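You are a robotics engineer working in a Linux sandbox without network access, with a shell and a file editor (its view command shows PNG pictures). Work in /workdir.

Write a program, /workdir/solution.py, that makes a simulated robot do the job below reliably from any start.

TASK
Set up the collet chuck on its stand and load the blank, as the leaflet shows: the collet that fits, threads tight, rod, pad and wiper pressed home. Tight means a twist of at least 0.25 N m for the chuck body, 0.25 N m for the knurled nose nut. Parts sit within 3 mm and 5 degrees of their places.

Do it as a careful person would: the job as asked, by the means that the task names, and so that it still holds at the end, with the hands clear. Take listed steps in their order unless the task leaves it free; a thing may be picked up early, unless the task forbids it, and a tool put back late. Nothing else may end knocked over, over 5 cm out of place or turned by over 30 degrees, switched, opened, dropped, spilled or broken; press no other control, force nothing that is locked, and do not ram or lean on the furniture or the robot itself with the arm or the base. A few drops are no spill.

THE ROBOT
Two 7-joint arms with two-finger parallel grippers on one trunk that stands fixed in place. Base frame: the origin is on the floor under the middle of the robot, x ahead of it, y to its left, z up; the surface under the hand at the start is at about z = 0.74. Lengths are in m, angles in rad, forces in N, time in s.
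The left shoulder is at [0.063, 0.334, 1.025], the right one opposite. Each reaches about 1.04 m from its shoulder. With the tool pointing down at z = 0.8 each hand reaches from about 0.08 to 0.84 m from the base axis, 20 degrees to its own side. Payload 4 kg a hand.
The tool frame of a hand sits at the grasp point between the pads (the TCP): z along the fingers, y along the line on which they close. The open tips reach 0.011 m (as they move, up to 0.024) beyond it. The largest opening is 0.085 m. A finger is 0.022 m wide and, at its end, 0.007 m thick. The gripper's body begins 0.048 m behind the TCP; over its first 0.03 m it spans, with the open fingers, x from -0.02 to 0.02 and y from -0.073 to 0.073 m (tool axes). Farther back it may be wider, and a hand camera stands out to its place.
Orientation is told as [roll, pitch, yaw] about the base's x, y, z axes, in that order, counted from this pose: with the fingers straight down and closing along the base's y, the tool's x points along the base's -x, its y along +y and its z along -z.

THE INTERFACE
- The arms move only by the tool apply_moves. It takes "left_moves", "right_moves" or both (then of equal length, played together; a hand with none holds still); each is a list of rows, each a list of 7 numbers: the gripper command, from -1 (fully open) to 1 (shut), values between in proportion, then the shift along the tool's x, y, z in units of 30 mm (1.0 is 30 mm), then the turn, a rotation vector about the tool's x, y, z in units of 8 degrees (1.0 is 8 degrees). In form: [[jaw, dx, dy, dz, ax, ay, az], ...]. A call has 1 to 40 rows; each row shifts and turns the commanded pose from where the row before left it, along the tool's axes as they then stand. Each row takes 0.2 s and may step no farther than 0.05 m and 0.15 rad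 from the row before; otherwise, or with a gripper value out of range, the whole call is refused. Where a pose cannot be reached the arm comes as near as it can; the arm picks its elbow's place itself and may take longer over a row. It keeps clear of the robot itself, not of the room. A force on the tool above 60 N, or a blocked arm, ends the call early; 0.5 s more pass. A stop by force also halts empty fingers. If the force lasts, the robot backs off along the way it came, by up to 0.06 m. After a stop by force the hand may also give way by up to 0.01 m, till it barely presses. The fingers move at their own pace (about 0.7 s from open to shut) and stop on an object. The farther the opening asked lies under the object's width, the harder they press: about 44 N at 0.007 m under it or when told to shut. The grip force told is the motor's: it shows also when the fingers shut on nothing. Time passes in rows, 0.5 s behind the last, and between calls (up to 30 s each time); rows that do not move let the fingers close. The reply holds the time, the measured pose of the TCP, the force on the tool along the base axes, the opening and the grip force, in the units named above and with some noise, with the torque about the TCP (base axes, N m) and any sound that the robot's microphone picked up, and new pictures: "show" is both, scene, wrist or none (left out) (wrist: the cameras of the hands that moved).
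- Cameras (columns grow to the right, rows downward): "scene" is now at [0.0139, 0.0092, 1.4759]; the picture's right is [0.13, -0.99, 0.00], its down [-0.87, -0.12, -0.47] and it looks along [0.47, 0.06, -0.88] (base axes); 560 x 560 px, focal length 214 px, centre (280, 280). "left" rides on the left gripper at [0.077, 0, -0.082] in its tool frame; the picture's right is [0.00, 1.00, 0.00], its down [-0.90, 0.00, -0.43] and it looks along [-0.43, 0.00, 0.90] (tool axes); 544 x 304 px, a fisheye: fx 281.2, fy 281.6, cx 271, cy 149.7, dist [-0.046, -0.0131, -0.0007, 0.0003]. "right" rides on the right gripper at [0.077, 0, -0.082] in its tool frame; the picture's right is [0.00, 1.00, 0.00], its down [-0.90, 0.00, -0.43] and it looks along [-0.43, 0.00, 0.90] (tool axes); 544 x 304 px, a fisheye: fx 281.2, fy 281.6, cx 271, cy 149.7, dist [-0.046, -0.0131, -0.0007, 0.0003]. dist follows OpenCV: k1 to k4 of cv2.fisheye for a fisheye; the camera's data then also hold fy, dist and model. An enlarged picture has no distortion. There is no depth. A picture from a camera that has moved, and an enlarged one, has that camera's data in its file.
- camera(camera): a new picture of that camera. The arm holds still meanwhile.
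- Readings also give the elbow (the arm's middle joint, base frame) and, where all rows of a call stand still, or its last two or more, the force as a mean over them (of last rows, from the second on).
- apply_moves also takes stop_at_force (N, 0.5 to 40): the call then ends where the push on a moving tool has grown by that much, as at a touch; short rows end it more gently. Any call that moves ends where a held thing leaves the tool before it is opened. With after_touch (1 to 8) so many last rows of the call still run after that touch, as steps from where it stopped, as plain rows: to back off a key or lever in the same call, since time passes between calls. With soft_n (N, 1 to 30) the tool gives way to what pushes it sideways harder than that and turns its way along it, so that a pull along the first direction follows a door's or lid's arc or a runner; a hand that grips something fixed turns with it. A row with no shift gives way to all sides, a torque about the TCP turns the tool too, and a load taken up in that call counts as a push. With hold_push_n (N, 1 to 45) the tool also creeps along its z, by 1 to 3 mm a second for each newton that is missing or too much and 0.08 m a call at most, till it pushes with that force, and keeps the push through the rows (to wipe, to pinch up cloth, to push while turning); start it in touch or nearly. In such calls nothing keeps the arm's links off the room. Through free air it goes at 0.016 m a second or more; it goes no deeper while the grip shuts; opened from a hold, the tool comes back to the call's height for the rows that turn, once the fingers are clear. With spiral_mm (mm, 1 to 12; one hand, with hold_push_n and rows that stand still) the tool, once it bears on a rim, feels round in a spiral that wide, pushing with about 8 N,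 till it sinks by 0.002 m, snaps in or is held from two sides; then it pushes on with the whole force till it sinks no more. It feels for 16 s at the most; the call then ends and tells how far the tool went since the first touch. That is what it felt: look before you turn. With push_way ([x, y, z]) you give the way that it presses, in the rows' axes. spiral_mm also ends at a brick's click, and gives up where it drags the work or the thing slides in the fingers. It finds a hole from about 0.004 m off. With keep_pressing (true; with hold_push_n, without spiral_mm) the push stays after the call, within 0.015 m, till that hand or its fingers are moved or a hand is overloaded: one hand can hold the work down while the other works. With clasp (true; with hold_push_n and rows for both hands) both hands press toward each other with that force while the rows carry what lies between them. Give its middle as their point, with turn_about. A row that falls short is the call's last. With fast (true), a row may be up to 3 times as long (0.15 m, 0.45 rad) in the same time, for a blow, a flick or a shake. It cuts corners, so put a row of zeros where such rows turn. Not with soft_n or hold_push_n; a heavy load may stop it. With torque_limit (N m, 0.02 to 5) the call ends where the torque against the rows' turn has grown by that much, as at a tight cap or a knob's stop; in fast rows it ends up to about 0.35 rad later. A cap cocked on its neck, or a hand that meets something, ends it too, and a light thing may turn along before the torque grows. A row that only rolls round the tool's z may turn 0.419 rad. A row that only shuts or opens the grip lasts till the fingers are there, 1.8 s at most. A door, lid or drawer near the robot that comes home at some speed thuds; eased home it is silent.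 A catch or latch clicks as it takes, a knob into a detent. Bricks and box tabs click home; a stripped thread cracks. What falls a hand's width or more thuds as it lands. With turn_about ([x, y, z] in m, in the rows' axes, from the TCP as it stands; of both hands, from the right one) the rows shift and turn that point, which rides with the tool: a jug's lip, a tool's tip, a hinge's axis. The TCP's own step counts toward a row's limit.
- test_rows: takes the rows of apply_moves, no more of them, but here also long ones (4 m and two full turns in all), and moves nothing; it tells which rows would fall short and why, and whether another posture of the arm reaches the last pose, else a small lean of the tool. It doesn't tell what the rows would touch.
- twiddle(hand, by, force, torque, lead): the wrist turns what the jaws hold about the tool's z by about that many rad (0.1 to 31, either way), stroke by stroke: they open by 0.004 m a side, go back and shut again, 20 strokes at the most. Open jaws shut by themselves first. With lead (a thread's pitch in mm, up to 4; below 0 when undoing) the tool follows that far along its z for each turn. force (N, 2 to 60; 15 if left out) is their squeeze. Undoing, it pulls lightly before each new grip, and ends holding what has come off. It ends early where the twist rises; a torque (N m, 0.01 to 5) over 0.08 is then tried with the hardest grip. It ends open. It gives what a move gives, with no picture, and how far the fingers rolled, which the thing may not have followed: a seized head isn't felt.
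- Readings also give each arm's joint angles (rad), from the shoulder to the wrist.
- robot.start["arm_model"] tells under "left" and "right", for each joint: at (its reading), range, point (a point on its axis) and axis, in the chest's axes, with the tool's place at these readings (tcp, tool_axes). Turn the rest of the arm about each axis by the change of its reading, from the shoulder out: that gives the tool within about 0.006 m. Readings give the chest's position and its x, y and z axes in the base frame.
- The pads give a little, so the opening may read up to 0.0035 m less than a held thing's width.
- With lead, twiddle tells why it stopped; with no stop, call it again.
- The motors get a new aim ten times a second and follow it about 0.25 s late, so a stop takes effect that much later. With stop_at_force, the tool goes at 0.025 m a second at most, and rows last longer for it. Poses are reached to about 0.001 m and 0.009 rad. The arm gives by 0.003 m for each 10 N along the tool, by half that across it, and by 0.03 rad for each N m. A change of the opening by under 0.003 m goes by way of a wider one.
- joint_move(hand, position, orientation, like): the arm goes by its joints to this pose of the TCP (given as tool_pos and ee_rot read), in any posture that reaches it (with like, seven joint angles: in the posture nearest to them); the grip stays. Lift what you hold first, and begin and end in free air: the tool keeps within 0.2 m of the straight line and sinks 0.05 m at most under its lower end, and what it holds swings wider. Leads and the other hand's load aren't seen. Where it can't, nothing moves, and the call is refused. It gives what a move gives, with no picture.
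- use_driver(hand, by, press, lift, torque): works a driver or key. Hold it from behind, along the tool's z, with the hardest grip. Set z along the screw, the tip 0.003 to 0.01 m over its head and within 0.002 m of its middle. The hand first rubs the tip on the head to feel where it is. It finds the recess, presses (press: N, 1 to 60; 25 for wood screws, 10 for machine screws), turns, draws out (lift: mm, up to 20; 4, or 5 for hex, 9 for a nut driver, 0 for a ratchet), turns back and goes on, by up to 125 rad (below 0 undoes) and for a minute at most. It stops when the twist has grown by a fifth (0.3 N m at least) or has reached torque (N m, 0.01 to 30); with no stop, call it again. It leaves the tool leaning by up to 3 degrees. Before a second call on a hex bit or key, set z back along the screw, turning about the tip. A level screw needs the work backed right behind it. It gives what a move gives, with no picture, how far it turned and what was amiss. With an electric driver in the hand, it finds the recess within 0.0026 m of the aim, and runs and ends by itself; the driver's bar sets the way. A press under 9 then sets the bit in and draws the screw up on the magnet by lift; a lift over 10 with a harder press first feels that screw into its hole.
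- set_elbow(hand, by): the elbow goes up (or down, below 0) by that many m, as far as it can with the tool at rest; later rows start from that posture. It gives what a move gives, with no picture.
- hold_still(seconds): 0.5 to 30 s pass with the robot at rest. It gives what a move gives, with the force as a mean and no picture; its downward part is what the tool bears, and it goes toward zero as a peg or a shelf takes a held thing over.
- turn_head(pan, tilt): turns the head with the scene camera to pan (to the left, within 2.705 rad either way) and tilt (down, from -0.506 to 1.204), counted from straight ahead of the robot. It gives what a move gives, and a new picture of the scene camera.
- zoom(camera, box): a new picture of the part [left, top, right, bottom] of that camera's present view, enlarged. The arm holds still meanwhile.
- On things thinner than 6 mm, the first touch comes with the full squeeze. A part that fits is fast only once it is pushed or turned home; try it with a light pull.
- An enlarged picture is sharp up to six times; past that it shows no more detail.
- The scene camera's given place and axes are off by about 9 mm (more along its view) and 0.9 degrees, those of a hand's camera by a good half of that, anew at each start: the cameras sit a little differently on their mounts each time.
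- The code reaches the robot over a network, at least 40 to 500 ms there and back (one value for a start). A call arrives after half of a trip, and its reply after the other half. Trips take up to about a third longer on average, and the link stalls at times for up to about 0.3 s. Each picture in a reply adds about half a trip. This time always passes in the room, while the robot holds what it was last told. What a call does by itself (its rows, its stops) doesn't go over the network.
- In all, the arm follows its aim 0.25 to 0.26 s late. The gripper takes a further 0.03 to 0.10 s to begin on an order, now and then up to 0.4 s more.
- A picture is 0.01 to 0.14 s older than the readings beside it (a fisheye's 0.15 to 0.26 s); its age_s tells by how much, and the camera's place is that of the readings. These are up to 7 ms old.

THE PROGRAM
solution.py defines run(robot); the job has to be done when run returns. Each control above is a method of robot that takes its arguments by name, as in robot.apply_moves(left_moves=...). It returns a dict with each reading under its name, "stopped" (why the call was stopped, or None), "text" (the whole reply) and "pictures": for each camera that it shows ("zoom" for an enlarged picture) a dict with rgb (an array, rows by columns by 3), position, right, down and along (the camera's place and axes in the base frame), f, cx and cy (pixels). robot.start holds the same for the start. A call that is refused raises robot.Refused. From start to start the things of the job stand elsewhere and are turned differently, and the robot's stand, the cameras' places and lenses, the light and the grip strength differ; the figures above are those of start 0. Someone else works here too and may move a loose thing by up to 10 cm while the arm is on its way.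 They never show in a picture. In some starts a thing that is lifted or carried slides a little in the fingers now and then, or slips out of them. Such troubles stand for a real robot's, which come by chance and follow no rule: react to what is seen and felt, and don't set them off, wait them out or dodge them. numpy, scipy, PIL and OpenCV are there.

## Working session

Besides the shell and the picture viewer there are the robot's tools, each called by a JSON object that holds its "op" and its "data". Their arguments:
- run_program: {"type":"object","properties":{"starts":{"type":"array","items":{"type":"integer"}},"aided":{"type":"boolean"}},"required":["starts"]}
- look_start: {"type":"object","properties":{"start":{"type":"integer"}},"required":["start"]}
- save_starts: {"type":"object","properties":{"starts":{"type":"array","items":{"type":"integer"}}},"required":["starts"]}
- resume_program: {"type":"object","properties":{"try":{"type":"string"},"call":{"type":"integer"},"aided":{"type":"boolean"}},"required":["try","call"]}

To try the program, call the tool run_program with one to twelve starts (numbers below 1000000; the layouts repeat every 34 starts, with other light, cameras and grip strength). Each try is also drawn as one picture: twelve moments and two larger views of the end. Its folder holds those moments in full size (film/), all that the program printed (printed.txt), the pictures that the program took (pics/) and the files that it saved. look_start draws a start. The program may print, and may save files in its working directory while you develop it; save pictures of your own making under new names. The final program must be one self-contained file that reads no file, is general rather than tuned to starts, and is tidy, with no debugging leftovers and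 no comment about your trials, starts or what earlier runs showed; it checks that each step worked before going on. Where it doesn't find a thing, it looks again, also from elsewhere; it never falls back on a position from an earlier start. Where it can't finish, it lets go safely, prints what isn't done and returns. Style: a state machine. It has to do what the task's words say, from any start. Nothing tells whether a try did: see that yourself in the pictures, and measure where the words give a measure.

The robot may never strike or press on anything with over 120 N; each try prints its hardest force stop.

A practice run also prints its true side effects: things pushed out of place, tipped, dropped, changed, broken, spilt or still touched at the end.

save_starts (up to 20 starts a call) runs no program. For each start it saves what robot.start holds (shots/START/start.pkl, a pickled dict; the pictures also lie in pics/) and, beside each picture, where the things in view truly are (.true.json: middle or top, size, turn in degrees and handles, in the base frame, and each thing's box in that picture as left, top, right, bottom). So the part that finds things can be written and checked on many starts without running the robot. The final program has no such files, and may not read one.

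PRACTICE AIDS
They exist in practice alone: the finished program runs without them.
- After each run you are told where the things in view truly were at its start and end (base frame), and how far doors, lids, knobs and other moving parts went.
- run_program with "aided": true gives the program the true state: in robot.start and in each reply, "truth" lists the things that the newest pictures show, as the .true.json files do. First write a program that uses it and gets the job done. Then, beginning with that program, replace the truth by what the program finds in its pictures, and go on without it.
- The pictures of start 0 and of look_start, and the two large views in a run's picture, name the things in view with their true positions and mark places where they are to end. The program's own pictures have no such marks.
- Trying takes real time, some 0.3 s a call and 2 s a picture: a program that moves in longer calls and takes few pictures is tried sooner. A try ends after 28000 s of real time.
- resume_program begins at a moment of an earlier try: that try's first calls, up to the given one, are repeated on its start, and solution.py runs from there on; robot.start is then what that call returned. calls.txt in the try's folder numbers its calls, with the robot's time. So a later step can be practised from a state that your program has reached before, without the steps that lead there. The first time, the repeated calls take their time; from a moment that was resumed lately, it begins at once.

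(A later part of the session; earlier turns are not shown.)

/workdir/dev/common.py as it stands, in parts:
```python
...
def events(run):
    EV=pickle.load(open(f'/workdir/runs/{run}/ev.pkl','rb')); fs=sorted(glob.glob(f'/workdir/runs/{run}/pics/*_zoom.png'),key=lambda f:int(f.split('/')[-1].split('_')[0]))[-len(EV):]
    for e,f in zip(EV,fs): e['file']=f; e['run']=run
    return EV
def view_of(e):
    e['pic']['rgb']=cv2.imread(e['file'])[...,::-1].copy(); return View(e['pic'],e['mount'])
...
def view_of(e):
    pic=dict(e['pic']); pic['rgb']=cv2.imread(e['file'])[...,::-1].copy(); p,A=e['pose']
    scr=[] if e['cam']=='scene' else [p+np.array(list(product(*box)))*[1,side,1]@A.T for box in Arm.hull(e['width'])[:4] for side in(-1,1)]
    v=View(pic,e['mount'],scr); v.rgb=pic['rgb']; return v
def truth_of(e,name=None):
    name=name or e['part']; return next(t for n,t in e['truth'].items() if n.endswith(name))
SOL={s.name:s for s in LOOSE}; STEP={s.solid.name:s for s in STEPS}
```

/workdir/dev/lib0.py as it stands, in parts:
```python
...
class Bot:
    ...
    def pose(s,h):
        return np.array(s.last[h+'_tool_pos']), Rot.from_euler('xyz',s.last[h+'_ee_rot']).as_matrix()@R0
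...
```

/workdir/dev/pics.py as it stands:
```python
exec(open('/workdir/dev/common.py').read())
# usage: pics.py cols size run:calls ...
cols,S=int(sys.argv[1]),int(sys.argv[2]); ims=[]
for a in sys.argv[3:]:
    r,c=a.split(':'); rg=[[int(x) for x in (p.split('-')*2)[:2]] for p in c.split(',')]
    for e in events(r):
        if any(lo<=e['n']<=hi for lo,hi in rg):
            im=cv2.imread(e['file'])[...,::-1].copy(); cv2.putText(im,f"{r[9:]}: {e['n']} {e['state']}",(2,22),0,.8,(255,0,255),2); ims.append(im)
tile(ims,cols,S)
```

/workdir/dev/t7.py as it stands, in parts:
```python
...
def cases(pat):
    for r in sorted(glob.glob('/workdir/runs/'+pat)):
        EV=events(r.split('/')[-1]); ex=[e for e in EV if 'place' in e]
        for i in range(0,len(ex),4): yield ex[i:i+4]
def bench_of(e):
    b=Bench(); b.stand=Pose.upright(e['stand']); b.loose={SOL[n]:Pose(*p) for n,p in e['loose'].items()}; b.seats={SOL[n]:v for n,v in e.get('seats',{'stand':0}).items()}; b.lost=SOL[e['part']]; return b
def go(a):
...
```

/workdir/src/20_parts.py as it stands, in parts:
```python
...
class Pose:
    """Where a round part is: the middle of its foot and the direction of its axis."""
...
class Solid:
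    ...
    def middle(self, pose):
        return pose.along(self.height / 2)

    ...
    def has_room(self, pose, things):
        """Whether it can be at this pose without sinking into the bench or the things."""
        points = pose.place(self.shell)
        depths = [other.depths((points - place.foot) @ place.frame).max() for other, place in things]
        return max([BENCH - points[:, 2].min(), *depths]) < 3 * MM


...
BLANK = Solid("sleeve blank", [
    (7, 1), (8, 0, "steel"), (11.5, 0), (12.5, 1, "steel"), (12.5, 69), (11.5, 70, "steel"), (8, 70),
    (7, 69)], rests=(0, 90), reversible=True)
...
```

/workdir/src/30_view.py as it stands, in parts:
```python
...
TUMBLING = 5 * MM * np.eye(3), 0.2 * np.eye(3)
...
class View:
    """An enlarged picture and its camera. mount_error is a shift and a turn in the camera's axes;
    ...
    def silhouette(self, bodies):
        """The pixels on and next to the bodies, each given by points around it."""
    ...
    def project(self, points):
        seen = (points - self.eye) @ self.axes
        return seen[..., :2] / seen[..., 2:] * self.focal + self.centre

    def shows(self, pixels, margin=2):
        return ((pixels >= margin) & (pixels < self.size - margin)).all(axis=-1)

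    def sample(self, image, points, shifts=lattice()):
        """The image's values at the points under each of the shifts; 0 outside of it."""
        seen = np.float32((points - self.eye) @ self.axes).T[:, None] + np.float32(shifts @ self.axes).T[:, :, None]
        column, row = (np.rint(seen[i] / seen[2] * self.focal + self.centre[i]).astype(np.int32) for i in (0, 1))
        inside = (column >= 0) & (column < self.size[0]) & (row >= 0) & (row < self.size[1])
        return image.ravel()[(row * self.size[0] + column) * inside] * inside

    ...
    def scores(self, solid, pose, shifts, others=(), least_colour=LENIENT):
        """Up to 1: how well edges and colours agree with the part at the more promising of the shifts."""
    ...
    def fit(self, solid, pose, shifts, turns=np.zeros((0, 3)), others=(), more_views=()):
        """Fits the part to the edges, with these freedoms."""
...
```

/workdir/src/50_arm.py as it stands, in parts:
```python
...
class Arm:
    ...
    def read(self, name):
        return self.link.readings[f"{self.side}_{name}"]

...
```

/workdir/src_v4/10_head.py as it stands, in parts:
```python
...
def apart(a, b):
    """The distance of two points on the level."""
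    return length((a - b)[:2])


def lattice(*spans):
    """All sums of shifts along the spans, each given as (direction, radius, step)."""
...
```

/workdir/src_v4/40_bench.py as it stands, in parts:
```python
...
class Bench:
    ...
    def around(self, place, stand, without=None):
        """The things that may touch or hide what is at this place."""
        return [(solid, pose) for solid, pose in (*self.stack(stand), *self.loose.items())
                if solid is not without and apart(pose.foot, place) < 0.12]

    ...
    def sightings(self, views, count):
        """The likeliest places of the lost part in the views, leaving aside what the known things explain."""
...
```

```bash
cd /workdir && grep -n -B12 -A4 "MOVED chuck leaflet" runs/029_start57/log.txt | cut -c1-220; grep -l "MOVED chuck leaflet" runs/*/log.txt; awk 'length>120' solution.py; cat dev/common.py
```

```text
607-  #494 1152.1 l apply18 p [613.8  35.2 226.2] spin 3.4 lean 0.003 F [0.  0.3 0.1] w 85.3 J [ 0.5  0.8  0.1  0.8 -0.   1.5  0.3]
608-    @496 examine [614.1  34.1] 0.28 [612.   31.   12.1] tilt 93.4 | T [622.  50.  48.] tilt 69 yaw -170.0 cpu 15
609-  #497 1169.3 l apply4 p [625.7  54.7 246. ] spin 3.4 lean 0.002 F [ 1.2 -0.5 -0.6] w 85.3
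610-  #500 1174.7 l apply17 p [625.2  54.6 166. ] spin 1.6 lean 0.002 F [-0.4  0.3 -0.7] w 85.3 J [ 0.6  0.9  0.4  1.  -0.3  1.3 -1.4]
611-    @502 examine [626.2  55.1] 0.2 [612.3  33.4  22. ] tilt 83.0 | T [622.  50.  48.] tilt 69 yaw -170.0 cpu 14
612-  #503 1195.0 l apply24 p [331.  580.  300.6] spin 1.6 lean 0.005 F [-0.5 -0.3  0.2] w 85.3 J [ 0.   0.2  0.9  1.7 -0.2  1.3 -1.4]
613-  #513 1230.1 l apply20 p [620.5 135.4 247.5] spin 1.6 lean 0.003 F [ 0.3 -0.4 -1. ] w 85.3 J [ 0.5  0.8  0.4  1.  -0.3  1.5 -1.4]
614-  #516 1235.5 l apply17 p [620.8 135.4 185.8] spin 3.4 lean 0.006 F [-0.5  0.8  0.1] w 85.3 J [ 0.4  0.8  0.1  1.1 -0.   1.3  0.3]
615-    @518 examine [619.9 135.3] 0.15 [608.2 133.9  53.2] tilt 49.2 | T [622.  50.  48.] tilt 69 yaw -170.0 cpu 11
616-  #519 1250.2 l apply13 p [787.8 -46.  119.4] spin 3.4 lean 0.356 F [ 0.3 -0.4  0.2] w 85.3 J [ 0.5  1.2  0.   0.4 -0.   1.2  0.3]
617-  #522 1255.4 l apply16 p [788.3 -45.4 120. ] spin 1.6 lean 0.362 F [-0.1  0.1  0.1] w 85.3 J [ 0.5  1.2  0.2  0.4 -0.2  1.2 -1.5]
618-    @524 examine [820.  -61.7] 0.23 [848.  -75.9  19.5] tilt 89.5 | T [622.  50.  48.] tilt 69 yaw -170.0 cpu 12
619:      MOVED chuck leaflet [0.901, 0.1, 0.873] [0.904, 0.103, 0.873] 0
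620-  #525 1272.0 l apply17 p [845.5 358.  122.7] spin 1.6 lean 0.270 F [-0.3  0.3  0.2] w 85.3 J [ 0.   1.2  0.3  0.5 -0.3  1.2 -1.5]
621-  #528 1277.1 l apply16 p [846.7 357.3 121.8] spin 3.4 lean 0.269 F [-0.3 -0.7  0.5] w 85.3 J [-0.   1.2  0.1  0.4 -0.1  1.2  0.3]
622-    @530 examine [873.8 358.2] 0.11 [894.8 328.5  12.5] tilt 90.0 | T [622.  50.  48.] tilt 69 yaw -170.0 cpu 11
623-  #531 1292.9 l apply16 p [645.2 111.3 220.6] spin 3.4 lean 0.007 F [0.1 0.3 0.8] w 85.3 J [ 0.4  0.8  0.1  0.9 -0.1  1.5  0.3]
runs/013_start35/log.txt
runs/013_start39/log.txt
runs/013_start42/log.txt
runs/013_start44/log.txt
runs/015_start37/log.txt
runs/029_start57/log.txt
runs/029_start66/log.txt
import pickle,glob,sys,time
def load(*names):
    return ''.join(open(f).read() for f in sorted(glob.glob('/workdir/src/*.py')))
exec(load())
np.set_printoptions(suppress=True,linewidth=200,precision=2)
BY={s.name:s for s in LOOSE}; BY['slim sleeve blank']=BLANK; del BY['sleeve blank']; BY['stand']=STAND
def true_pose(T,n):
    if n=='stand': return Pose.upright(np.array(T['stop rod holder']['centre'])+[.035,-.17,0])
    return Pose.upright(T[n]['centre'])
def tile(ims,cols,S,out='/workdir/pics/m1.png'):
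    ims=[cv2.resize(i,(S,S),interpolation=cv2.INTER_AREA) for i in ims]; ims+=[ims[0]*0]*(-len(ims)%cols)
    cv2.imwrite(out,np.vstack([np.hstack(ims[i:i+cols]) for i in range(0,len(ims),cols)])[...,::-1])
def events(run):
    EV=pickle.load(open(f'/workdir/runs/{run}/ev.pkl','rb')); fs=sorted(glob.glob(f'/workdir/runs/{run}/pics/*_zoom.png'),key=lambda f:int(f.split('/')[-1].split('_')[0]))[-len(EV):]
    for e,f in zip(EV,fs): e['file']=f; e['run']=run
    return EV
def view_of(e):
    e['pic']['rgb']=cv2.imread(e['file'])[...,::-1].copy(); return View(e['pic'],e['mount'])
def draw(im,v,so,pose,others=(),col=(255,0,255)):
    for u in v.project(v.edges(so,pose,others)[0]): cv2.circle(im,tuple(np.rint(u).astype(int)),1,col,-1)
    return im
def view_of(e):
    pic=dict(e['pic']); pic['rgb']=cv2.imread(e['file'])[...,::-1].copy(); p,A=e['pose']
    scr=[] if e['cam']=='scene' else [p+np.array(list(product(*box)))*[1,side,1]@A.T for box in Arm.hull(e['width'])[:4] for side in(-1,1)]
    v=View(pic,e['mount'],scr); v.rgb=pic['rgb']; return v
def truth_of(e,name=None):
    name=name or e['part']; return next(t for n,t in e['truth'].items() if n.endswith(name))
SOL={s.name:s for s in LOOSE}; STEP={s.solid.name:s for s in STEPS}
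```

```bash
cd /workdir && OMP_NUM_THREADS=1 python3 dev/pics.py 4 380 029_start57:490-502 029_start56:51-53 && ls pics/m1.png
```

```text
pics/m1.png
```

View /workdir/pics/m1.png

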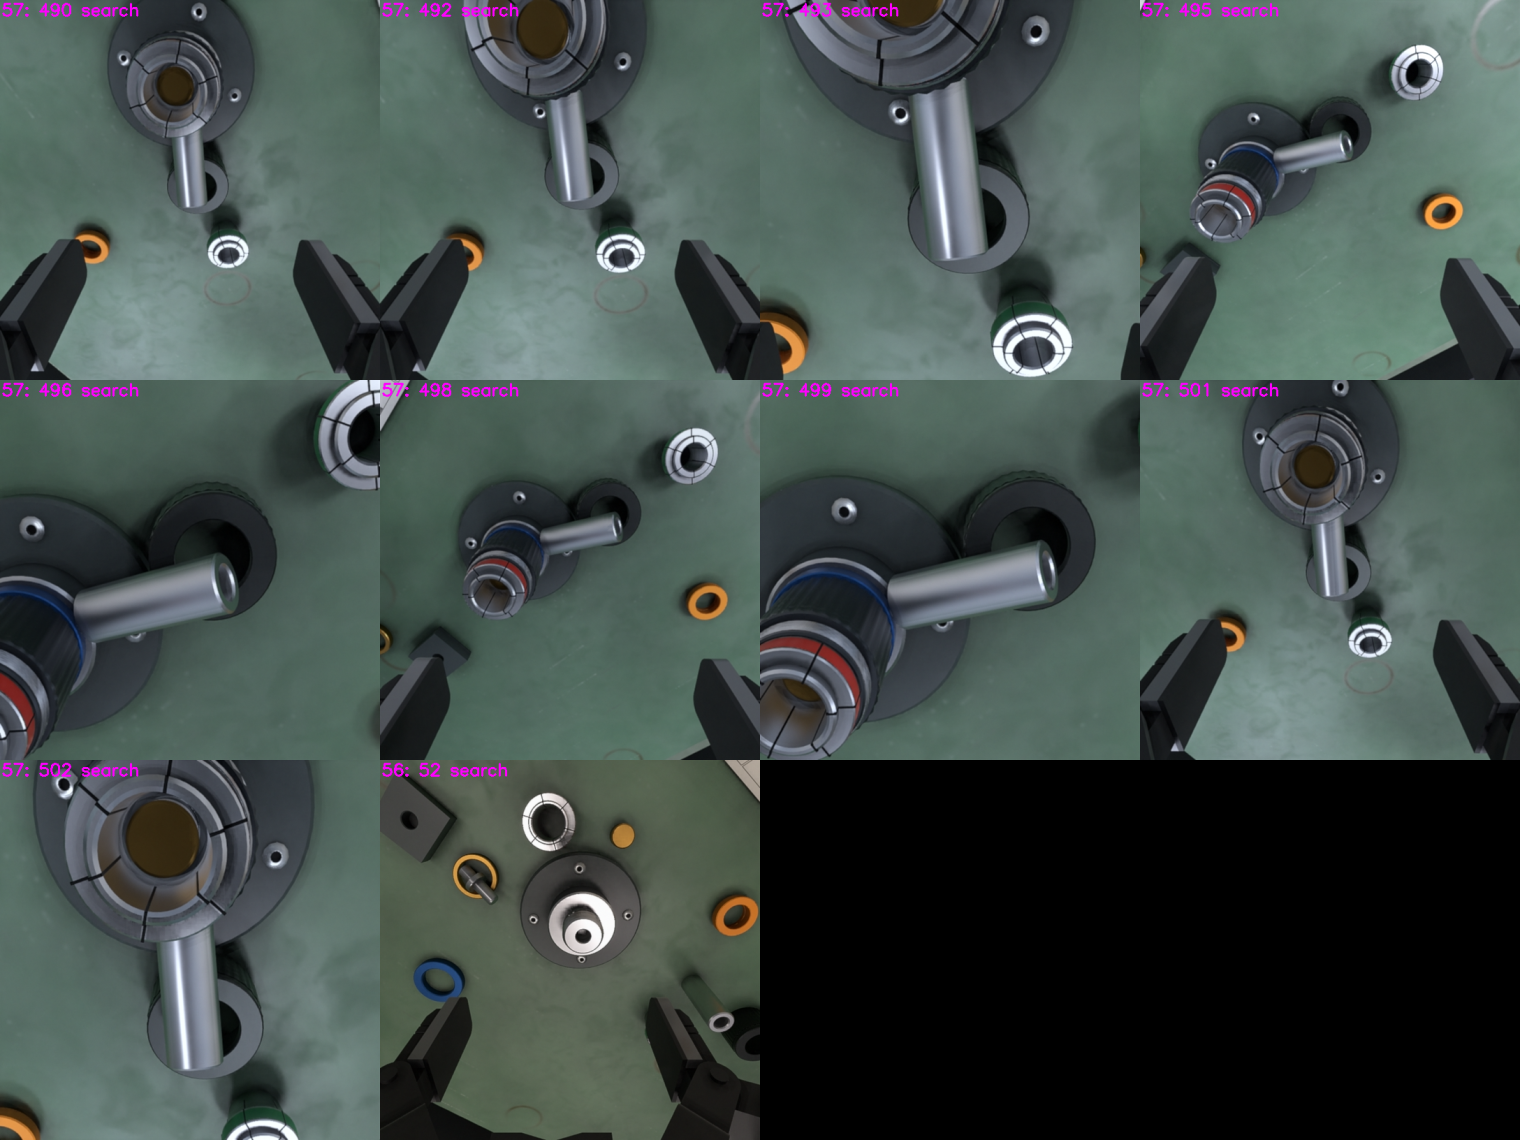

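```bash
cd /workdir && for r in 029_start66 013_start35 013_start39 013_start42 013_start44 015_start37 029_start57; do echo == $r; grep -B2 -A2 "MOVED chuck leaflet" runs/$r/log.txt | cut -c1-200; done
```

```text
== 029_start66
  #247 514.6 r apply18 p [621.1 -32.  159.7] spin 2.9 lean 0.044 F [ 0.3  0.2 -5.5] w 54.1 J [ 0.6  0.9  0.2  0.9 -0.1  1.4  0.3]
      MOVED chuck body [0.621, -0.032, 0.888] [0.732, -0.028, 0.771] 180
      MOVED chuck leaflet [0.832, -0.096, 0.873] [0.882, -0.098, 0.873] 0
  #248 516.0 r apply1 p [621.1 -31.9 159.8] spin 2.9 lean 0.044 F [ 0.7 -0.2  0.8] w 84.4 heard: thud
== RECOVER chuck body (call 249) cpu 103
== 013_start35
  #248 547.4 l apply28 p [622.4 136.2 213.2] spin 3.5 lean 0.055 F [-1.1  0.2 -2.2] w 57.6 J [ 0.4  0.7  0.1  1.1 -0.1  1.3  0.4]
      MOVED knurled nose nut [0.623, 0.136, 0.944] [0.753, 0.045, 0.765] 171
      MOVED chuck leaflet [0.877, 0.145, 0.873] [0.895, 0.146, 0.873] 0
  #249 548.8 l apply1 p [622.4 136.1 213.1] spin 3.5 lean 0.055 F [ 0.2 -0.8  0.1] w 85.2 heard: thud, thud
      MOVED knurled nose nut [0.753, 0.045, 0.765] [0.746, 0.044, 0.758] 180
== 013_start39
      MOVED bronze thrust ring [0.656, -0.186, 0.744] [0.646, -0.23, 0.744] 180
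      MOVED knurled nose nut [0.643, -0.144, 0.944] [0.798, -0.232, 0.772] 150
      MOVED chuck leaflet [0.884, -0.1, 0.873] [0.91, -0.096, 0.873] 0
  #227 617.1 r apply1 p [ 641.9 -144.2  214.2] spin 3.7 lean 0.093 F [-0.7  0.2  0.2] w 85.0 heard: thud
      MOVED knurled nose nut [0.798, -0.232, 0.772] [0.811, -0.253, 0.758] 180
== 013_start42
      MOVED stop rod [0.696, 0.016, 0.75] [0.662, 0.035, 0.75] 103
      MOVED chuck body [0.709, 0.029, 0.886] [0.84, 0.241, 0.773] 90
      MOVED chuck leaflet [0.93, -0.057, 0.873] [0.944, -0.058, 0.873] 0
  #145 302.3 l apply1 p [708.8  29.2 157.9] spin 2.1 lean 0.052 F [ 0.1 -0.6 -0.3] w 84.3 heard: thud
      MOVED chuck body [0.84, 0.241, 0.773] [0.881, 0.263, 0.767] 90
== 013_start44
      MOVED chuck body [0.7, -0.021, 0.767] [0.7, 0.01, 0.767] 90
      MOVED knurled nose nut [0.643, -0.065, 0.942] [0.734, -0.167, 0.758] 179
      MOVED chuck leaflet [0.849, -0.04, 0.873] [0.855, -0.039, 0.873] 0
  #233 582.3 r apply1 p [641.7 -64.4 212.2] spin 4.7 lean 0.126 F [-1.1  0.7  0.7] w 85.2
      MOVED chuck body [0.7, 0.01, 0.767] [0.696, 0.042, 0.767] 90
== 015_start37
    @69 examine [619.1 -26.2] 0.0 [   0.    0. -718.] tilt 0.0 | T [589. -64.  14.] tilt 66 yaw -42.0 cpu 13
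  #70 186.5 l apply27 p [330.6 583.4 297.1] spin 3.1 lean 0.005 F [-0.2 -0.8  0.4] w 84.9 J [-0.3  0.2  0.5  1.7 -0.1  1.3  0. ]
      MOVED chuck leaflet [0.866, 0.012, 0.873] [0.869, 0.012, 0.873] 0
  #80 226.4 r apply26 p [ 814.6 -153.   138.1] spin 3.9 lean 0.240 F [-0.6  0.1 -0.4] w 85.1 J [ 0.3  1.2  0.4  0.4 -0.4  1.3 -0.7]
  #83 231.1 r apply16 p [ 809.  -155.2  156.4] spin 2.1 lean 0.244 F [0.2 0.4 0. ] w 85.1 J [ 0.3  1.1  0.2  0.5 -0.2  1.3  1.1]
== 029_start57
  #522 1255.4 l apply16 p [788.3 -45.4 120. ] spin 1.6 lean 0.362 F [-0.1  0.1  0.1] w 85.3 J [ 0.5  1.2  0.2  0.4 -0.2  1.2 -1.5]
    @524 examine [820.  -61.7] 0.23 [848.  -75.9  19.5] tilt 89.5 | T [622.  50.  48.] tilt 69 yaw -170.0 cpu 12
      MOVED chuck leaflet [0.901, 0.1, 0.873] [0.904, 0.103, 0.873] 0
  #525 1272.0 l apply17 p [845.5 358.  122.7] spin 1.6 lean 0.270 F [-0.3  0.3  0.2] w 85.3 J [ 0.   1.2  0.3  0.5 -0.3  1.2 -1.5]
  #528 1277.1 l apply16 p [846.7 357.3 121.8] spin 3.4 lean 0.269 F [-0.3 -0.7  0.5] w 85.3 J [-0.   1.2  0.1  0.4 -0.1  1.2  0.3]
```

```bash
cd /workdir && ls -lt dev | head -30; grep -l "identify" dev/*.py
```

```text
total 268
-rw-r--r-- 1 agent agent  1236 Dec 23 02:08 ha.py
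-rw-r--r-- 1 agent agent    90 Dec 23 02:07 stuck.py
-rw-r--r-- 1 agent agent  1164 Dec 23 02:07 t13.py
-rw-r--r-- 1 agent agent   912 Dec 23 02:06 t12.py
-rw-r--r-- 1 agent agent   366 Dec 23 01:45 res.py
-rw-r--r-- 1 agent agent   853 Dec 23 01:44 t11.py
-rw-r--r-- 1 agent agent  1335 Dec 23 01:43 t10.py
-rw-r--r-- 1 agent agent   664 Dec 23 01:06 raw.py
-rw-r--r-- 1 agent agent 84008 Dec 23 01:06 solution_024.py
-rw-r--r-- 1 agent agent   513 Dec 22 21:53 hc.py
-rw-r--r-- 1 agent agent   256 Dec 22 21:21 hd.py
-rw-r--r-- 1 agent agent  4113 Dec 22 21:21 logger.py
-rw-r--r-- 1 agent agent   876 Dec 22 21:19 a6.py
-rw-r--r-- 1 agent agent  2870 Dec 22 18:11 t9.py
-rw-r--r-- 1 agent agent  1099 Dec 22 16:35 t8.py
-rw-r--r-- 1 agent agent  1915 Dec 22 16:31 t7.py
-rw-r--r-- 1 agent agent   526 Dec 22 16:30 a5.py
-rw-r--r-- 1 agent agent   851 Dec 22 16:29 a4.py
-rw-r--r-- 1 agent agent  2010 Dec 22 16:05 hb.py
-rw-r--r-- 1 agent agent   630 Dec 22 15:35 a3.py
-rw-r--r-- 1 agent agent  1060 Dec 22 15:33 a2.py
-rw-r--r-- 1 agent agent  1755 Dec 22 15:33 common.py
-rw-r--r-- 1 agent agent  1189 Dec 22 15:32 a1.py
-rw-r--r-- 1 agent agent   710 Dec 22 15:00 t6.py
-rw-r--r-- 1 agent agent   372 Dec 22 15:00 ed.py
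-rw-r--r-- 1 agent agent   912 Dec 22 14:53 d2.py
-rw-r--r-- 1 agent agent   481 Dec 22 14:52 pics.py
-rwxr-xr-x 1 agent agent    85 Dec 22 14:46 build.sh
-rw-r--r-- 1 agent agent   827 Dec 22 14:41 t5.py
dev/solution_024.py
dev/t13.py
dev/t7.py
```

```bash
cd /workdir && cat dev/t13.py dev/t7.py dev/t8.py dev/ed.py
```

```text
exec(open('/workdir/dev/common.py').read())
import json,os
r='024_start26'
zs=[int(l.split()[0]) for l in open(f'/workdir/runs/{r}/calls.txt') if l.strip().endswith('zoom')]
F=dict(zip(zs,sorted(glob.glob(f'/workdir/runs/{r}/pics/*zoom*.png'),key=lambda f:int(os.path.basename(f).split('_')[0]))))
def V(n,me=np.zeros(6)):
    p=json.load(open(F[n][:-3]+'json')); p['rgb']=cv2.imread(F[n])[...,::-1].copy(); return View(p,me)
vs=[V(n) for n in (22,24,26,28)]
me,st=calibrate(vs,[v.fit(STAND,v.settle(STAND,max(v.search(STAND)).pose).pose,6*MM*np.eye(3),.01*LEVEL).pose for v in vs])
pl=np.array([.602,.251,BENCH])
m=identify(PAD,[V(70,me),V(73,me)],[V(71,me),V(74,me)],pl,pl+.03*UP,[]); print('lying',m.score,m.pose,'bore faces camera 74:',m.pose.axis@(V(74,me).eye-m.pose.foot)<0)
for n in (76,78):
    v=V(n,me); print(n,[round(v.fit(PAD,v.best_match(PAD,[w],level_grid(6*MM,.4*MM)).pose,*SLIDING).score,2) for w in PAD.ways_round(m.pose)])
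for n in (95,97,148,150,181,183):
    v=V(n,me); p=max(v.search(PAD,np.pi,.3)).pose
    print(n,'down/up',[round(v.fit(PAD,v.best_match(PAD,[w],level_grid(6*MM,.4*MM)).pose,*SLIDING).score,2) for w in PAD.ways_round(p)])
exec(open('/workdir/dev/common.py').read())
from multiprocessing import Pool
cv2.setNumThreads(1)
SOL['stand']=STAND
def cases(pat):
    for r in sorted(glob.glob('/workdir/runs/'+pat)):
        EV=events(r.split('/')[-1]); ex=[e for e in EV if 'place' in e]
        for i in range(0,len(ex),4): yield ex[i:i+4]
def bench_of(e):
    b=Bench(); b.stand=Pose.upright(e['stand']); b.loose={SOL[n]:Pose(*p) for n,p in e['loose'].items()}; b.seats={SOL[n]:v for n,v in e.get('seats',{'stand':0}).items()}; b.lost=SOL[e['part']]; return b
def go(a):
    es,name=a; e=es[-1]; so=SOL[name or e['part']]; b=bench_of(e); place=e['place']; vs=[view_of(x) for x in es]; t0=time.process_time()
    low,high=(STEP[so.name].seat-20*MM,b.top) if apart(place,b.stand.foot)<.01 else (0,15*MM)
    low,high=at_height(place,BENCH+low),at_height(place,BENCH+high+so.extent)
    for v in vs[::2]: v.disregard(p.place(s.shell) for s,p in b.loose.items())
    m=identify(so,vs[::2],vs[1::2],low,high,b.around(place,b.stand)); t=truth_of(e,so.name)
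    there=apart(np.array(t['centre']),place)<.03
    if not m.pose: return f"{e['run'][9:]}:{e['n']} {so.name.split()[-2 if 'ring' in so.name else -1][:4]} {'' if there else 'NEG '}none"
    tl=np.degrees(so.righted(m.pose).tilt); tt=min(t['tilt'],180-t['tilt']) if so.reversible else t['tilt']; err=length(so.middle(m.pose)-t['centre'])*1000
    return f"{e['run'][9:]}:{e['n']} {so.name.split()[-2 if 'ring' in so.name else -1][:4]} {m.score:.2f} "+(f"e{err:.0f} t{tt}"+(f" BAD{tl:.0f}" if err>3.5 or abs(tl-tt)>4 else '') if there else f'NEG t{tl:.0f}')+f" {time.process_time()-t0:.0f}s"
if __name__=='__main__':
    cs=[c for c in cases(sys.argv[1]) if len(sys.argv)<3 or any(k in c[0]['part'] for k in sys.argv[2].split(','))]
    with Pool(2) as p: out=p.map(go,[(c,sys.argv[3] if len(sys.argv)>3 else None) for c in cs],1)
    print(' | '.join(sorted(out,key=lambda s:s.split()[1])))
__name__='x'; exec(open('/workdir/dev/t7.py').read()); __name__='__main__'
def go2(r):
    EV=events(r.split('/')[-1]); out=[]; i=0
    while i<len(EV):
        e=EV[i]; i+=1
        if e['state']!='search' or 'place' in e: continue
        es=[e]
        if e['cam']=='scene': es=EV[i-1:i+7]; i+=7
        b=bench_of(e); vs=[view_of(x) for x in es]; t=truth_of(es[-1]); c=np.array(t['centre'])
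        vis=c[2]>.7 and any(v.shows(v.project(c),10) and not v.sample(v.screened,c[None])[0,0] for v in vs)
        nxt=next((x for x in EV[i:] if 'place' in x and x['part']==e['part']),None)
        vis=vis and nxt and apart(np.array(truth_of(nxt)['centre']),c)<.01
        t0=time.process_time(); pl=b.sightings(vs,3); k=[j for j,p in enumerate(pl) if apart(p,c)<.02]
        out.append(f"{e['n']}{e['cam'][0]} {e['part'].split()[-2 if 'ring' in e['part'] else -1][:4]} {'' if vis else 'hid'}{k if k or not vis else 'MISS'}/{len(pl)} {time.process_time()-t0:.0f}s")
    return r[-2:]+' '+' | '.join(out)
with Pool(2) as p: print('\n'.join(p.map(go2,sorted(glob.glob('/workdir/runs/'+sys.argv[1])),1)))
def sub(f,*pairs):
    s=open(f).read()
    for a,b in zip(pairs[::2],pairs[1::2]):
        assert a in s,(f,a); s=s.replace(a,b)
    open(f,'w').write(s)
def cut(f,a,b,new):
    s=open(f).read(); i=s.index(a); j=s.index(b,i+1); open(f,'w').write(s[:i]+new+s[j:])
H,P,V,B,A,J=['/workdir/src/'+n+'.py' for n in('10_head','20_parts','30_view','40_bench','50_arm','60_job')]
```

```bash
cd /workdir && cat > dev/t14.py <<'EOF'
__name__='x'; exec(open('/workdir/dev/t7.py').read()); __name__='__main__'
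cs=[c for c in cases('029_start57') if c[-1]['n'] in (496,502)]
def one(a):
    c,w=a
    def dis(self,bodies): self.grain[self.silhouette(bodies)]*=w
    View.disregard=dis
    return w,go((c,None))
with Pool(2) as p: print(*p.map(one,[(c,w) for c in cs for w in (0,.5,1)],1),sep='\n')
es=cs[1]; e=es[-1]; b=bench_of(e); vs=[view_of(x) for x in es]; t=truth_of(e); print(t)
others=b.around(e['place'],b.stand)
c=np.array(t['centre'])
for yaw in np.radians(np.arange(0,360,10)):
    ax=np.array([np.cos(yaw)*np.sin(1.2),np.sin(yaw)*np.sin(1.2),np.cos(1.2)])
    m=vs[1].fit(BLANK,Pose(c-ax*.035,ax),*TUMBLING,others,[vs[3]])
    if m.score>.2: print(np.degrees(yaw),m.score,BLANK.middle(m.pose)*1000,np.degrees(m.pose.tilt),BLANK.has_room(m.pose,others),[v.scores(BLANK,m.pose,lattice(),(),.3) for v in vs])
print([(s.name,p.foot*1000) for s,p in others], truth_of(e,'nut'))
EOF
OMP_NUM_THREADS=1 python3 dev/t14.py
```

```text
(0, '57:496 blan 0.28 e42 t69 BAD87 12s')
(0.5, '57:496 blan 0.72 e1 t69 13s')
(1, '57:496 blan 0.72 e1 t69 12s')
(0, '57:502 blan 0.20 e32 t69 BAD83 12s')
(0.5, '57:502 blan 0.70 e1 t69 12s')
(1, '57:502 blan 0.66 e2 t69 BAD85 12s')
{'name': 'slim sleeve blank', 'centre': [0.622, 0.05, 0.788], 'size': [0.025, 0.025, 0.07], 'yaw': -170.0, 'tilt': 69, 'foot_top_z': [0.759, 0.816]}
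59.99999999999999 0.2487988967359993 [622.35  49.94 789.27] 71.91668126393287 True [array([0.48]), array([0.53]), array([0.16]), array([0.12])]
70.0 0.4191445567014735 [622.37  49.82 789.45] 72.25938113288979 True [array([0.43]), array([0.4]), array([0.19]), array([0.19])]
230.0 0.24546087104536118 [621.07  49.78 787.2 ] 69.76042630017415 True [array([0.23]), array([0.19]), array([0.38]), array([0.35])]
239.99999999999997 0.5834809387115776 [621.48  49.53 787.51] 68.19981324039172 True [array([0.57]), array([0.56]), array([0.51]), array([0.49])]
250.00000000000003 0.695144849306502 [622.    49.41 788.82] 69.23438895019378 True [array([0.65]), array([0.68]), array([0.59]), array([0.56])]
260.0 0.36161877266311415 [622.24  50.32 788.67] 72.65464112842655 True [array([0.35]), array([0.33]), array([0.4]), array([0.36])]
[('stand', array([645.56, 110.21, 740.  ])), ('stop rod', array([645.56, 110.21, 788.  ])), ('brass stop pad', array([645.56, 110.21, 822.  ])), ('blue spacer ring', array([645.56, 110.21, 780.  ])), ('chuck body', array([645.56, 110.21, 790.  ])), ('red band collet', array([645.56, 110.21, 828.  ])), ('knurled nose nut', array([614.12,  21.63, 740.  ])), ('green band collet', array([611.06, -60.18, 740.  ]))] {'name': 'knurled nose nut', 'centre': [0.615, 0.021, 0.758], 'size': [0.058, 0.058, 0.035], 'yaw': 102.0, 'tilt': 0, 'foot_top_z': [0.74, 0.775]}
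```

```bash
cd /workdir && cat > dev/t15.py <<'EOF'
__name__='x'; exec(open('/workdir/dev/t7.py').read()); __name__='__main__'
import os
def go2(r):
    EV=events(r.split('/')[-1]); out=[]; i=0
    while i<len(EV):
        e=EV[i]; i+=1
        if e['state']!='search' or 'place' in e: continue
        es=[e]
        if e['cam']=='scene': es=EV[i-1:i+7]; i+=7
        t=truth_of(es[-1]); c=np.array(t['centre']); vs=[view_of(x) for x in es]
        vis=c[2]>.7 and any(v.shows(v.project(c),10) and not v.sample(v.screened,c[None])[0,0] for v in vs)
        nxt=next((x for x in EV[i:] if 'place' in x and x['part']==e['part']),None)
        vis=vis and nxt and apart(np.array(truth_of(nxt)['centre']),c)<.01
        if not vis: continue
        res=[]
        for w in (0,.5):
            def dis(self,bodies): self.grain[self.silhouette(bodies)]*=w
            View.disregard=dis
            e['seats']=nxt.get('seats',{'stand':0}); b=bench_of(e); vs=[view_of(x) for x in es]
            pl=b.sightings(vs,3); k=[j for j,p in enumerate(pl) if apart(p,c)<.025]; res.append(f"{k[0] if k else '-'}/{len(pl)}")
        out.append(f"{e['n']}{e['cam'][0]} {e['part'].split()[-2 if 'ring' in e['part'] else -1][:4]} {'>'.join(res)}")
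    return r[14:17]+r[-3:]+' '+' | '.join(out)
rs=[r for pat in sys.argv[1:] for r in sorted(glob.glob('/workdir/runs/'+pat)) if os.path.exists(r+'/ev.pkl')]
with Pool(2) as p: print('\n'.join(p.map(go2,rs,1)))
EOF
time OMP_NUM_THREADS=1 python3 dev/t15.py '029*' '022*'
```

```text
029t56 52l rod -/3>-/3 | 73s rod -/3>-/3 | 142l rod -/3>-/2 | 150l rod -/2>-/2 | 152l rod -/3>-/3 | 170l rod -/3>-/3 | 178l rod -/0>-/0
029t57 90s rod 0/3>0/3 | 209l pad 0/3>0/3 | 232l pad 0/2>0/2 | 336l spac 0/2>0/2 | 417r coll 0/1>0/1 | 436l coll 0/3>0/2 | 490l blan 0/1>-/1 | 505s blan -/3>-/3 | 586l blan -/2>0/3 | 588l blan -/2>-/2
029t59 49l rod 0/3>0/3 | 101l pad 0/2>0/2 | 237l spac 0/3>0/3 | 330l coll 0/1>0/1 | 633s wipe 0/3>0/3
029t60 73l pad 0/1>0/1
029t62 70r pad 0/3>0/2 | 129l spac 0/3>0/3 | 262r blan 0/3>0/3 | 409r nut 0/3>0/3
029t63 51l rod 0/3>0/3 | 136l pad 0/2>0/2 | 288s body -/3>-/3 | 353l body -/3>-/3 | 390l body 0/1>0/1 | 585r wipe 0/1>0/1
029t65 44r rod 1/3>1/3 | 132r pad 0/2>0/3 | 250r coll 0/2>0/2 | 346s blan 0/3>0/3
029t66 51r rod 0/3>0/3 | 139l pad 0/3>0/3 | 204r spac 0/3>0/3 | 253r body 0/3>0/3 | 436r thru 0/2>0/2 | 533r wipe 0/1>0/1
022t48 49r rod 0/3>0/3 | 167l spac 0/3>0/3 | 299r blan 0/3>0/3 | 498r wipe 0/1>0/1
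022t49 52l rod 0/3>-/3 | 369l wipe 0/2>0/2
022t50 42l rod 0/2>0/2 | 64l rod 0/3>0/3 | 136s pad -/3>-/3
022t51 51l rod 0/3>0/3
022t52 57r rod 0/3>0/3 | 84l rod 1/3>1/3 | 143l pad 0/1>0/2 | 392l thru 0/1>0/1
022t53 45l rod -/3>-/3 | 155l pad 0/1>0/1 | 291s coll 0/3>0/3 | 357r blan 0/3>0/3 | 398l blan 0/2>0/2
022t54 49l rod 0/3>-/3 | 254l pad 0/1>0/1 | 325l spac 0/3>0/3 | 416r coll 0/1>0/1 | 577l thru 0/3>0/3 | 696s wipe 0/3>0/3
022t55 49l rod 0/3>0/3 | 89l rod 0/3>0/3 | 141l pad 0/1>0/1 | 383l thru 0/2>0/2 | 457l nut 0/3>0/3 | 477l nut 0/2>0/2 | 513l nut 0/2>0/3
real	8m7.863s
user	15m16.412s
sys	0m1.220s
```

```bash
cd /workdir && cat > dev/t16.py <<'EOF'
__name__='x'; exec(open('/workdir/dev/t7.py').read()); __name__='__main__'
cs=[c for pat in ('029*','022*') for c in cases(pat) if len(c)==4 and any(apart(p[0],c[-1]['place'])<.045+SOL[n].radius for n,p in c[-1]['loose'].items())]
pos=[c for c in cs if apart(np.array(truth_of(c[-1])['centre']),c[-1]['place'])<.03]
neg=[c for c in cs if not any(c is p for p in pos)][::2]
print(len(pos),len(neg),flush=True)
def one(a):
    c,w=a
    def dis(self,bodies): self.grain[self.silhouette(bodies)]*=w
    View.disregard=dis
    return go((c,None))+f" (was {c[-1]['result'][0]:.2f})"
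with Pool(2) as p: print(*p.map(one,[(c,.5) for c in pos+neg],1),sep=' | ')
EOF
time OMP_NUM_THREADS=1 python3 dev/t16.py; grep -E "DROP|examine|TROUBLE|MOVED" runs/029_start63/log.txt | cut -c1-170 | sed -n 8,36p
```

```text
19 19
57:103 rod 0.54 e1 t103 11s (was 0.54) | 57:496 blan 0.72 e1 t69 13s (was 0.28) | 57:502 blan 0.70 e1 t69 12s (was 0.20) | 57:572 blan 0.74 e1 t69 12s (was 0.17) | 57:578 blan 0.73 e1 t69 12s (was 0.00) | 59:243 spac 0.92 e1 t0 1s (was 0.92) | 59:336 coll 0.83 e1 t180 2s (was 0.83) | 60:79 pad 0.79 e2 t0 8s (was 0.80) | 63:57 rod 0.64 e1 t103 12s (was 0.64) | 63:142 pad 0.79 e1 t180 2s (was 0.79) | 65:256 coll 0.63 e1 t76 17s (was 0.63) | 48:55 rod 0.61 e1 t103 12s (was 0.61) | 48:305 blan 0.68 e1 t90 12s (was 0.68) | 51:57 rod 0.52 e1 t103 12s (was 0.52) | 53:161 pad 0.75 e0 t0 2s (was 0.83) | 54:55 rod 0.61 e1 t103 12s (was 0.61) | 54:422 coll 0.84 e1 t180 3s (was 0.84) | 55:55 rod 0.63 e1 t103 12s (was 0.63) | 55:147 pad 0.78 e2 t0 2s (was 0.85) | 56:64 rod 0.23 NEG t59 11s (was 0.23) | 56:86 rod 0.18 NEG t116 12s (was 0.18) | 56:110 rod 0.23 NEG t59 12s (was 0.23) | 56:148 rod 0.29 NEG t97 11s (was 0.29) | 57:609 blan 0.16 NEG t41 13s (was 0.09) | 63:279 body NEG none (was 0.00) | 63:327 body 0.18 NEG t116 26s (was 0.18) | 63:351 body 0.18 NEG t83 25s (was 0.14) | 50:182 pad 0.26 NEG t86 7s (was 0.20) | 50:194 pad 0.20 NEG t90 7s (was 0.22) | 50:212 pad 0.22 NEG t106 7s (was 0.33) | 50:230 pad 0.15 NEG t97 6s (was 0.11) | 52:475 nut NEG none (was 0.00) | 52:551 nut 0.17 NEG t93 19s (was 0.20) | 54:130 pad NEG none (was 0.00) | 54:149 pad 0.17 NEG t62 6s (was 0.00) | 54:208 pad 0.26 NEG t111 6s (was 0.32) | 54:220 pad 0.21 NEG t87 7s (was 0.21) | 54:232 pad 0.20 NEG t86 6s (was 0.31)
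      MOVED brass stop pad [0.423, 0.002, 0.755] [0.427, -0.002, 0.751] 90
    @162 examine [420.   0.] 0.81 [426.1  -2.2  10.6] tilt 90.0 | T [427.  -2.  11.] tilt 90 yaw 137.0 cpu 2
== DROP chuck body 72
      MOVED chuck body [0.575, 0.13, 0.887] [0.415, 0.22, 0.771] 98
      MOVED chuck body [0.415, 0.22, 0.771] [0.321, 0.119, 0.767] 90
      MOVED chuck body [0.321, 0.119, 0.767] [0.296, 0.088, 0.767] 90
      MOVED chuck body [0.296, 0.088, 0.767] [0.28, 0.069, 0.767] 90
    @267 examine [587.3  99.5] 0.0 [   0.    0. -709.] tilt 0.0 | T [280.  69.  27.] tilt 90 yaw 51.0 cpu 21
    @273 examine [640.7  -2.2] 0.17 [639.4  10.8  74.2] tilt 87.4 | T [280.  69.  27.] tilt 90 yaw 51.0 cpu 28
    @279 examine [621.5  75.2] 0.0 [   0.    0. -709.] tilt 0.0 | T [280.  69.  27.] tilt 90 yaw 51.0 cpu 19
    @285 examine [575.  128.8] 0.09 [581.1 148.1  39.4] tilt 57.2 | T [280.  69.  27.] tilt 90 yaw 51.0 cpu 26
    @301 examine [564.5  88.6] 0.0 [   0.    0. -709.] tilt 0.0 | T [280.  69.  27.] tilt 90 yaw 51.0 cpu 24
    @308 examine [ 875.8 -404.6] 0.38 [ 906.9 -412.6   27.4] tilt 90.0 | T [280.  69.  27.] tilt 90 yaw 51.0 cpu 28
    @315 examine [594.8  59.4] 0.14 [604.2  68.6  93.5] tilt 156.8 | T [280.  69.  27.] tilt 90 yaw 51.0 cpu 51
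    @321 examine [656.8  59.4] 0.06 [681.5  48.5  31. ] tilt 180.0 | T [280.  69.  27.] tilt 90 yaw 51.0 cpu 27
    @327 examine [638.7 103.2] 0.18 [666.9  99.   36.5] tilt 116.1 | T [280.  69.  27.] tilt 90 yaw 51.0 cpu 31
    @333 examine [594.8 121.4] 0.13 [590.7 135.6  60.4] tilt 78.1 | T [280.  69.  27.] tilt 90 yaw 51.0 cpu 27
    @339 examine [532.8  59.4] 0.1 [510.5  88.1  34.9] tilt 93.3 | T [280.  69.  27.] tilt 90 yaw 51.0 cpu 26
    @345 examine [551.   15.6] 0.13 [539.3  39.8  68.7] tilt 84.4 | T [280.  69.  27.] tilt 90 yaw 51.0 cpu 30
    @351 examine [594.8  -2.6] 0.14 [580.4 -19.   35.6] tilt 91.2 | T [280.  69.  27.] tilt 90 yaw 51.0 cpu 27
    @359 examine [300.5  89.2] 0.7 [280.2  68.1  26.4] tilt 90.0 | T [280.  69.  27.] tilt 90 yaw 51.0 cpu 3
      MOVED chuck body [0.36, 0.059, 0.771] [0.457, 0.069, 0.771] 0
!! TROUBLE the chuck body is not where it was | T [457.  69.  31.] tilt 0 yaw -37.0
    @388 examine [360.  60.] 0.02 [361.4  43.5  27. ] tilt 90.0 | T [457.  69.  31.] tilt 0 yaw -37.0 cpu 29
    @396 examine [457.3  70. ] 0.7 [456.8  68.5  30.9] tilt 0.0 | T [457.  69.  31.] tilt 0 yaw -37.0 cpu 23
== DROP orange wiper ring 64
      MOVED orange wiper ring [0.625, 0.005, 0.934] [0.67, -0.082, 0.747] 180
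    @591 examine [671.4 -81.6] 0.86 [669.9 -81.6   6.8] tilt 180.0 | T [670. -82.   7.] tilt 180 yaw 98.0 cpu 3
      MOVED orange wiper ring [0.45, -0.029, 0.761] [0.444, -0.033, 0.761] 90
real	3m20.955s
user	6m34.692s
sys	0m0.692s
```

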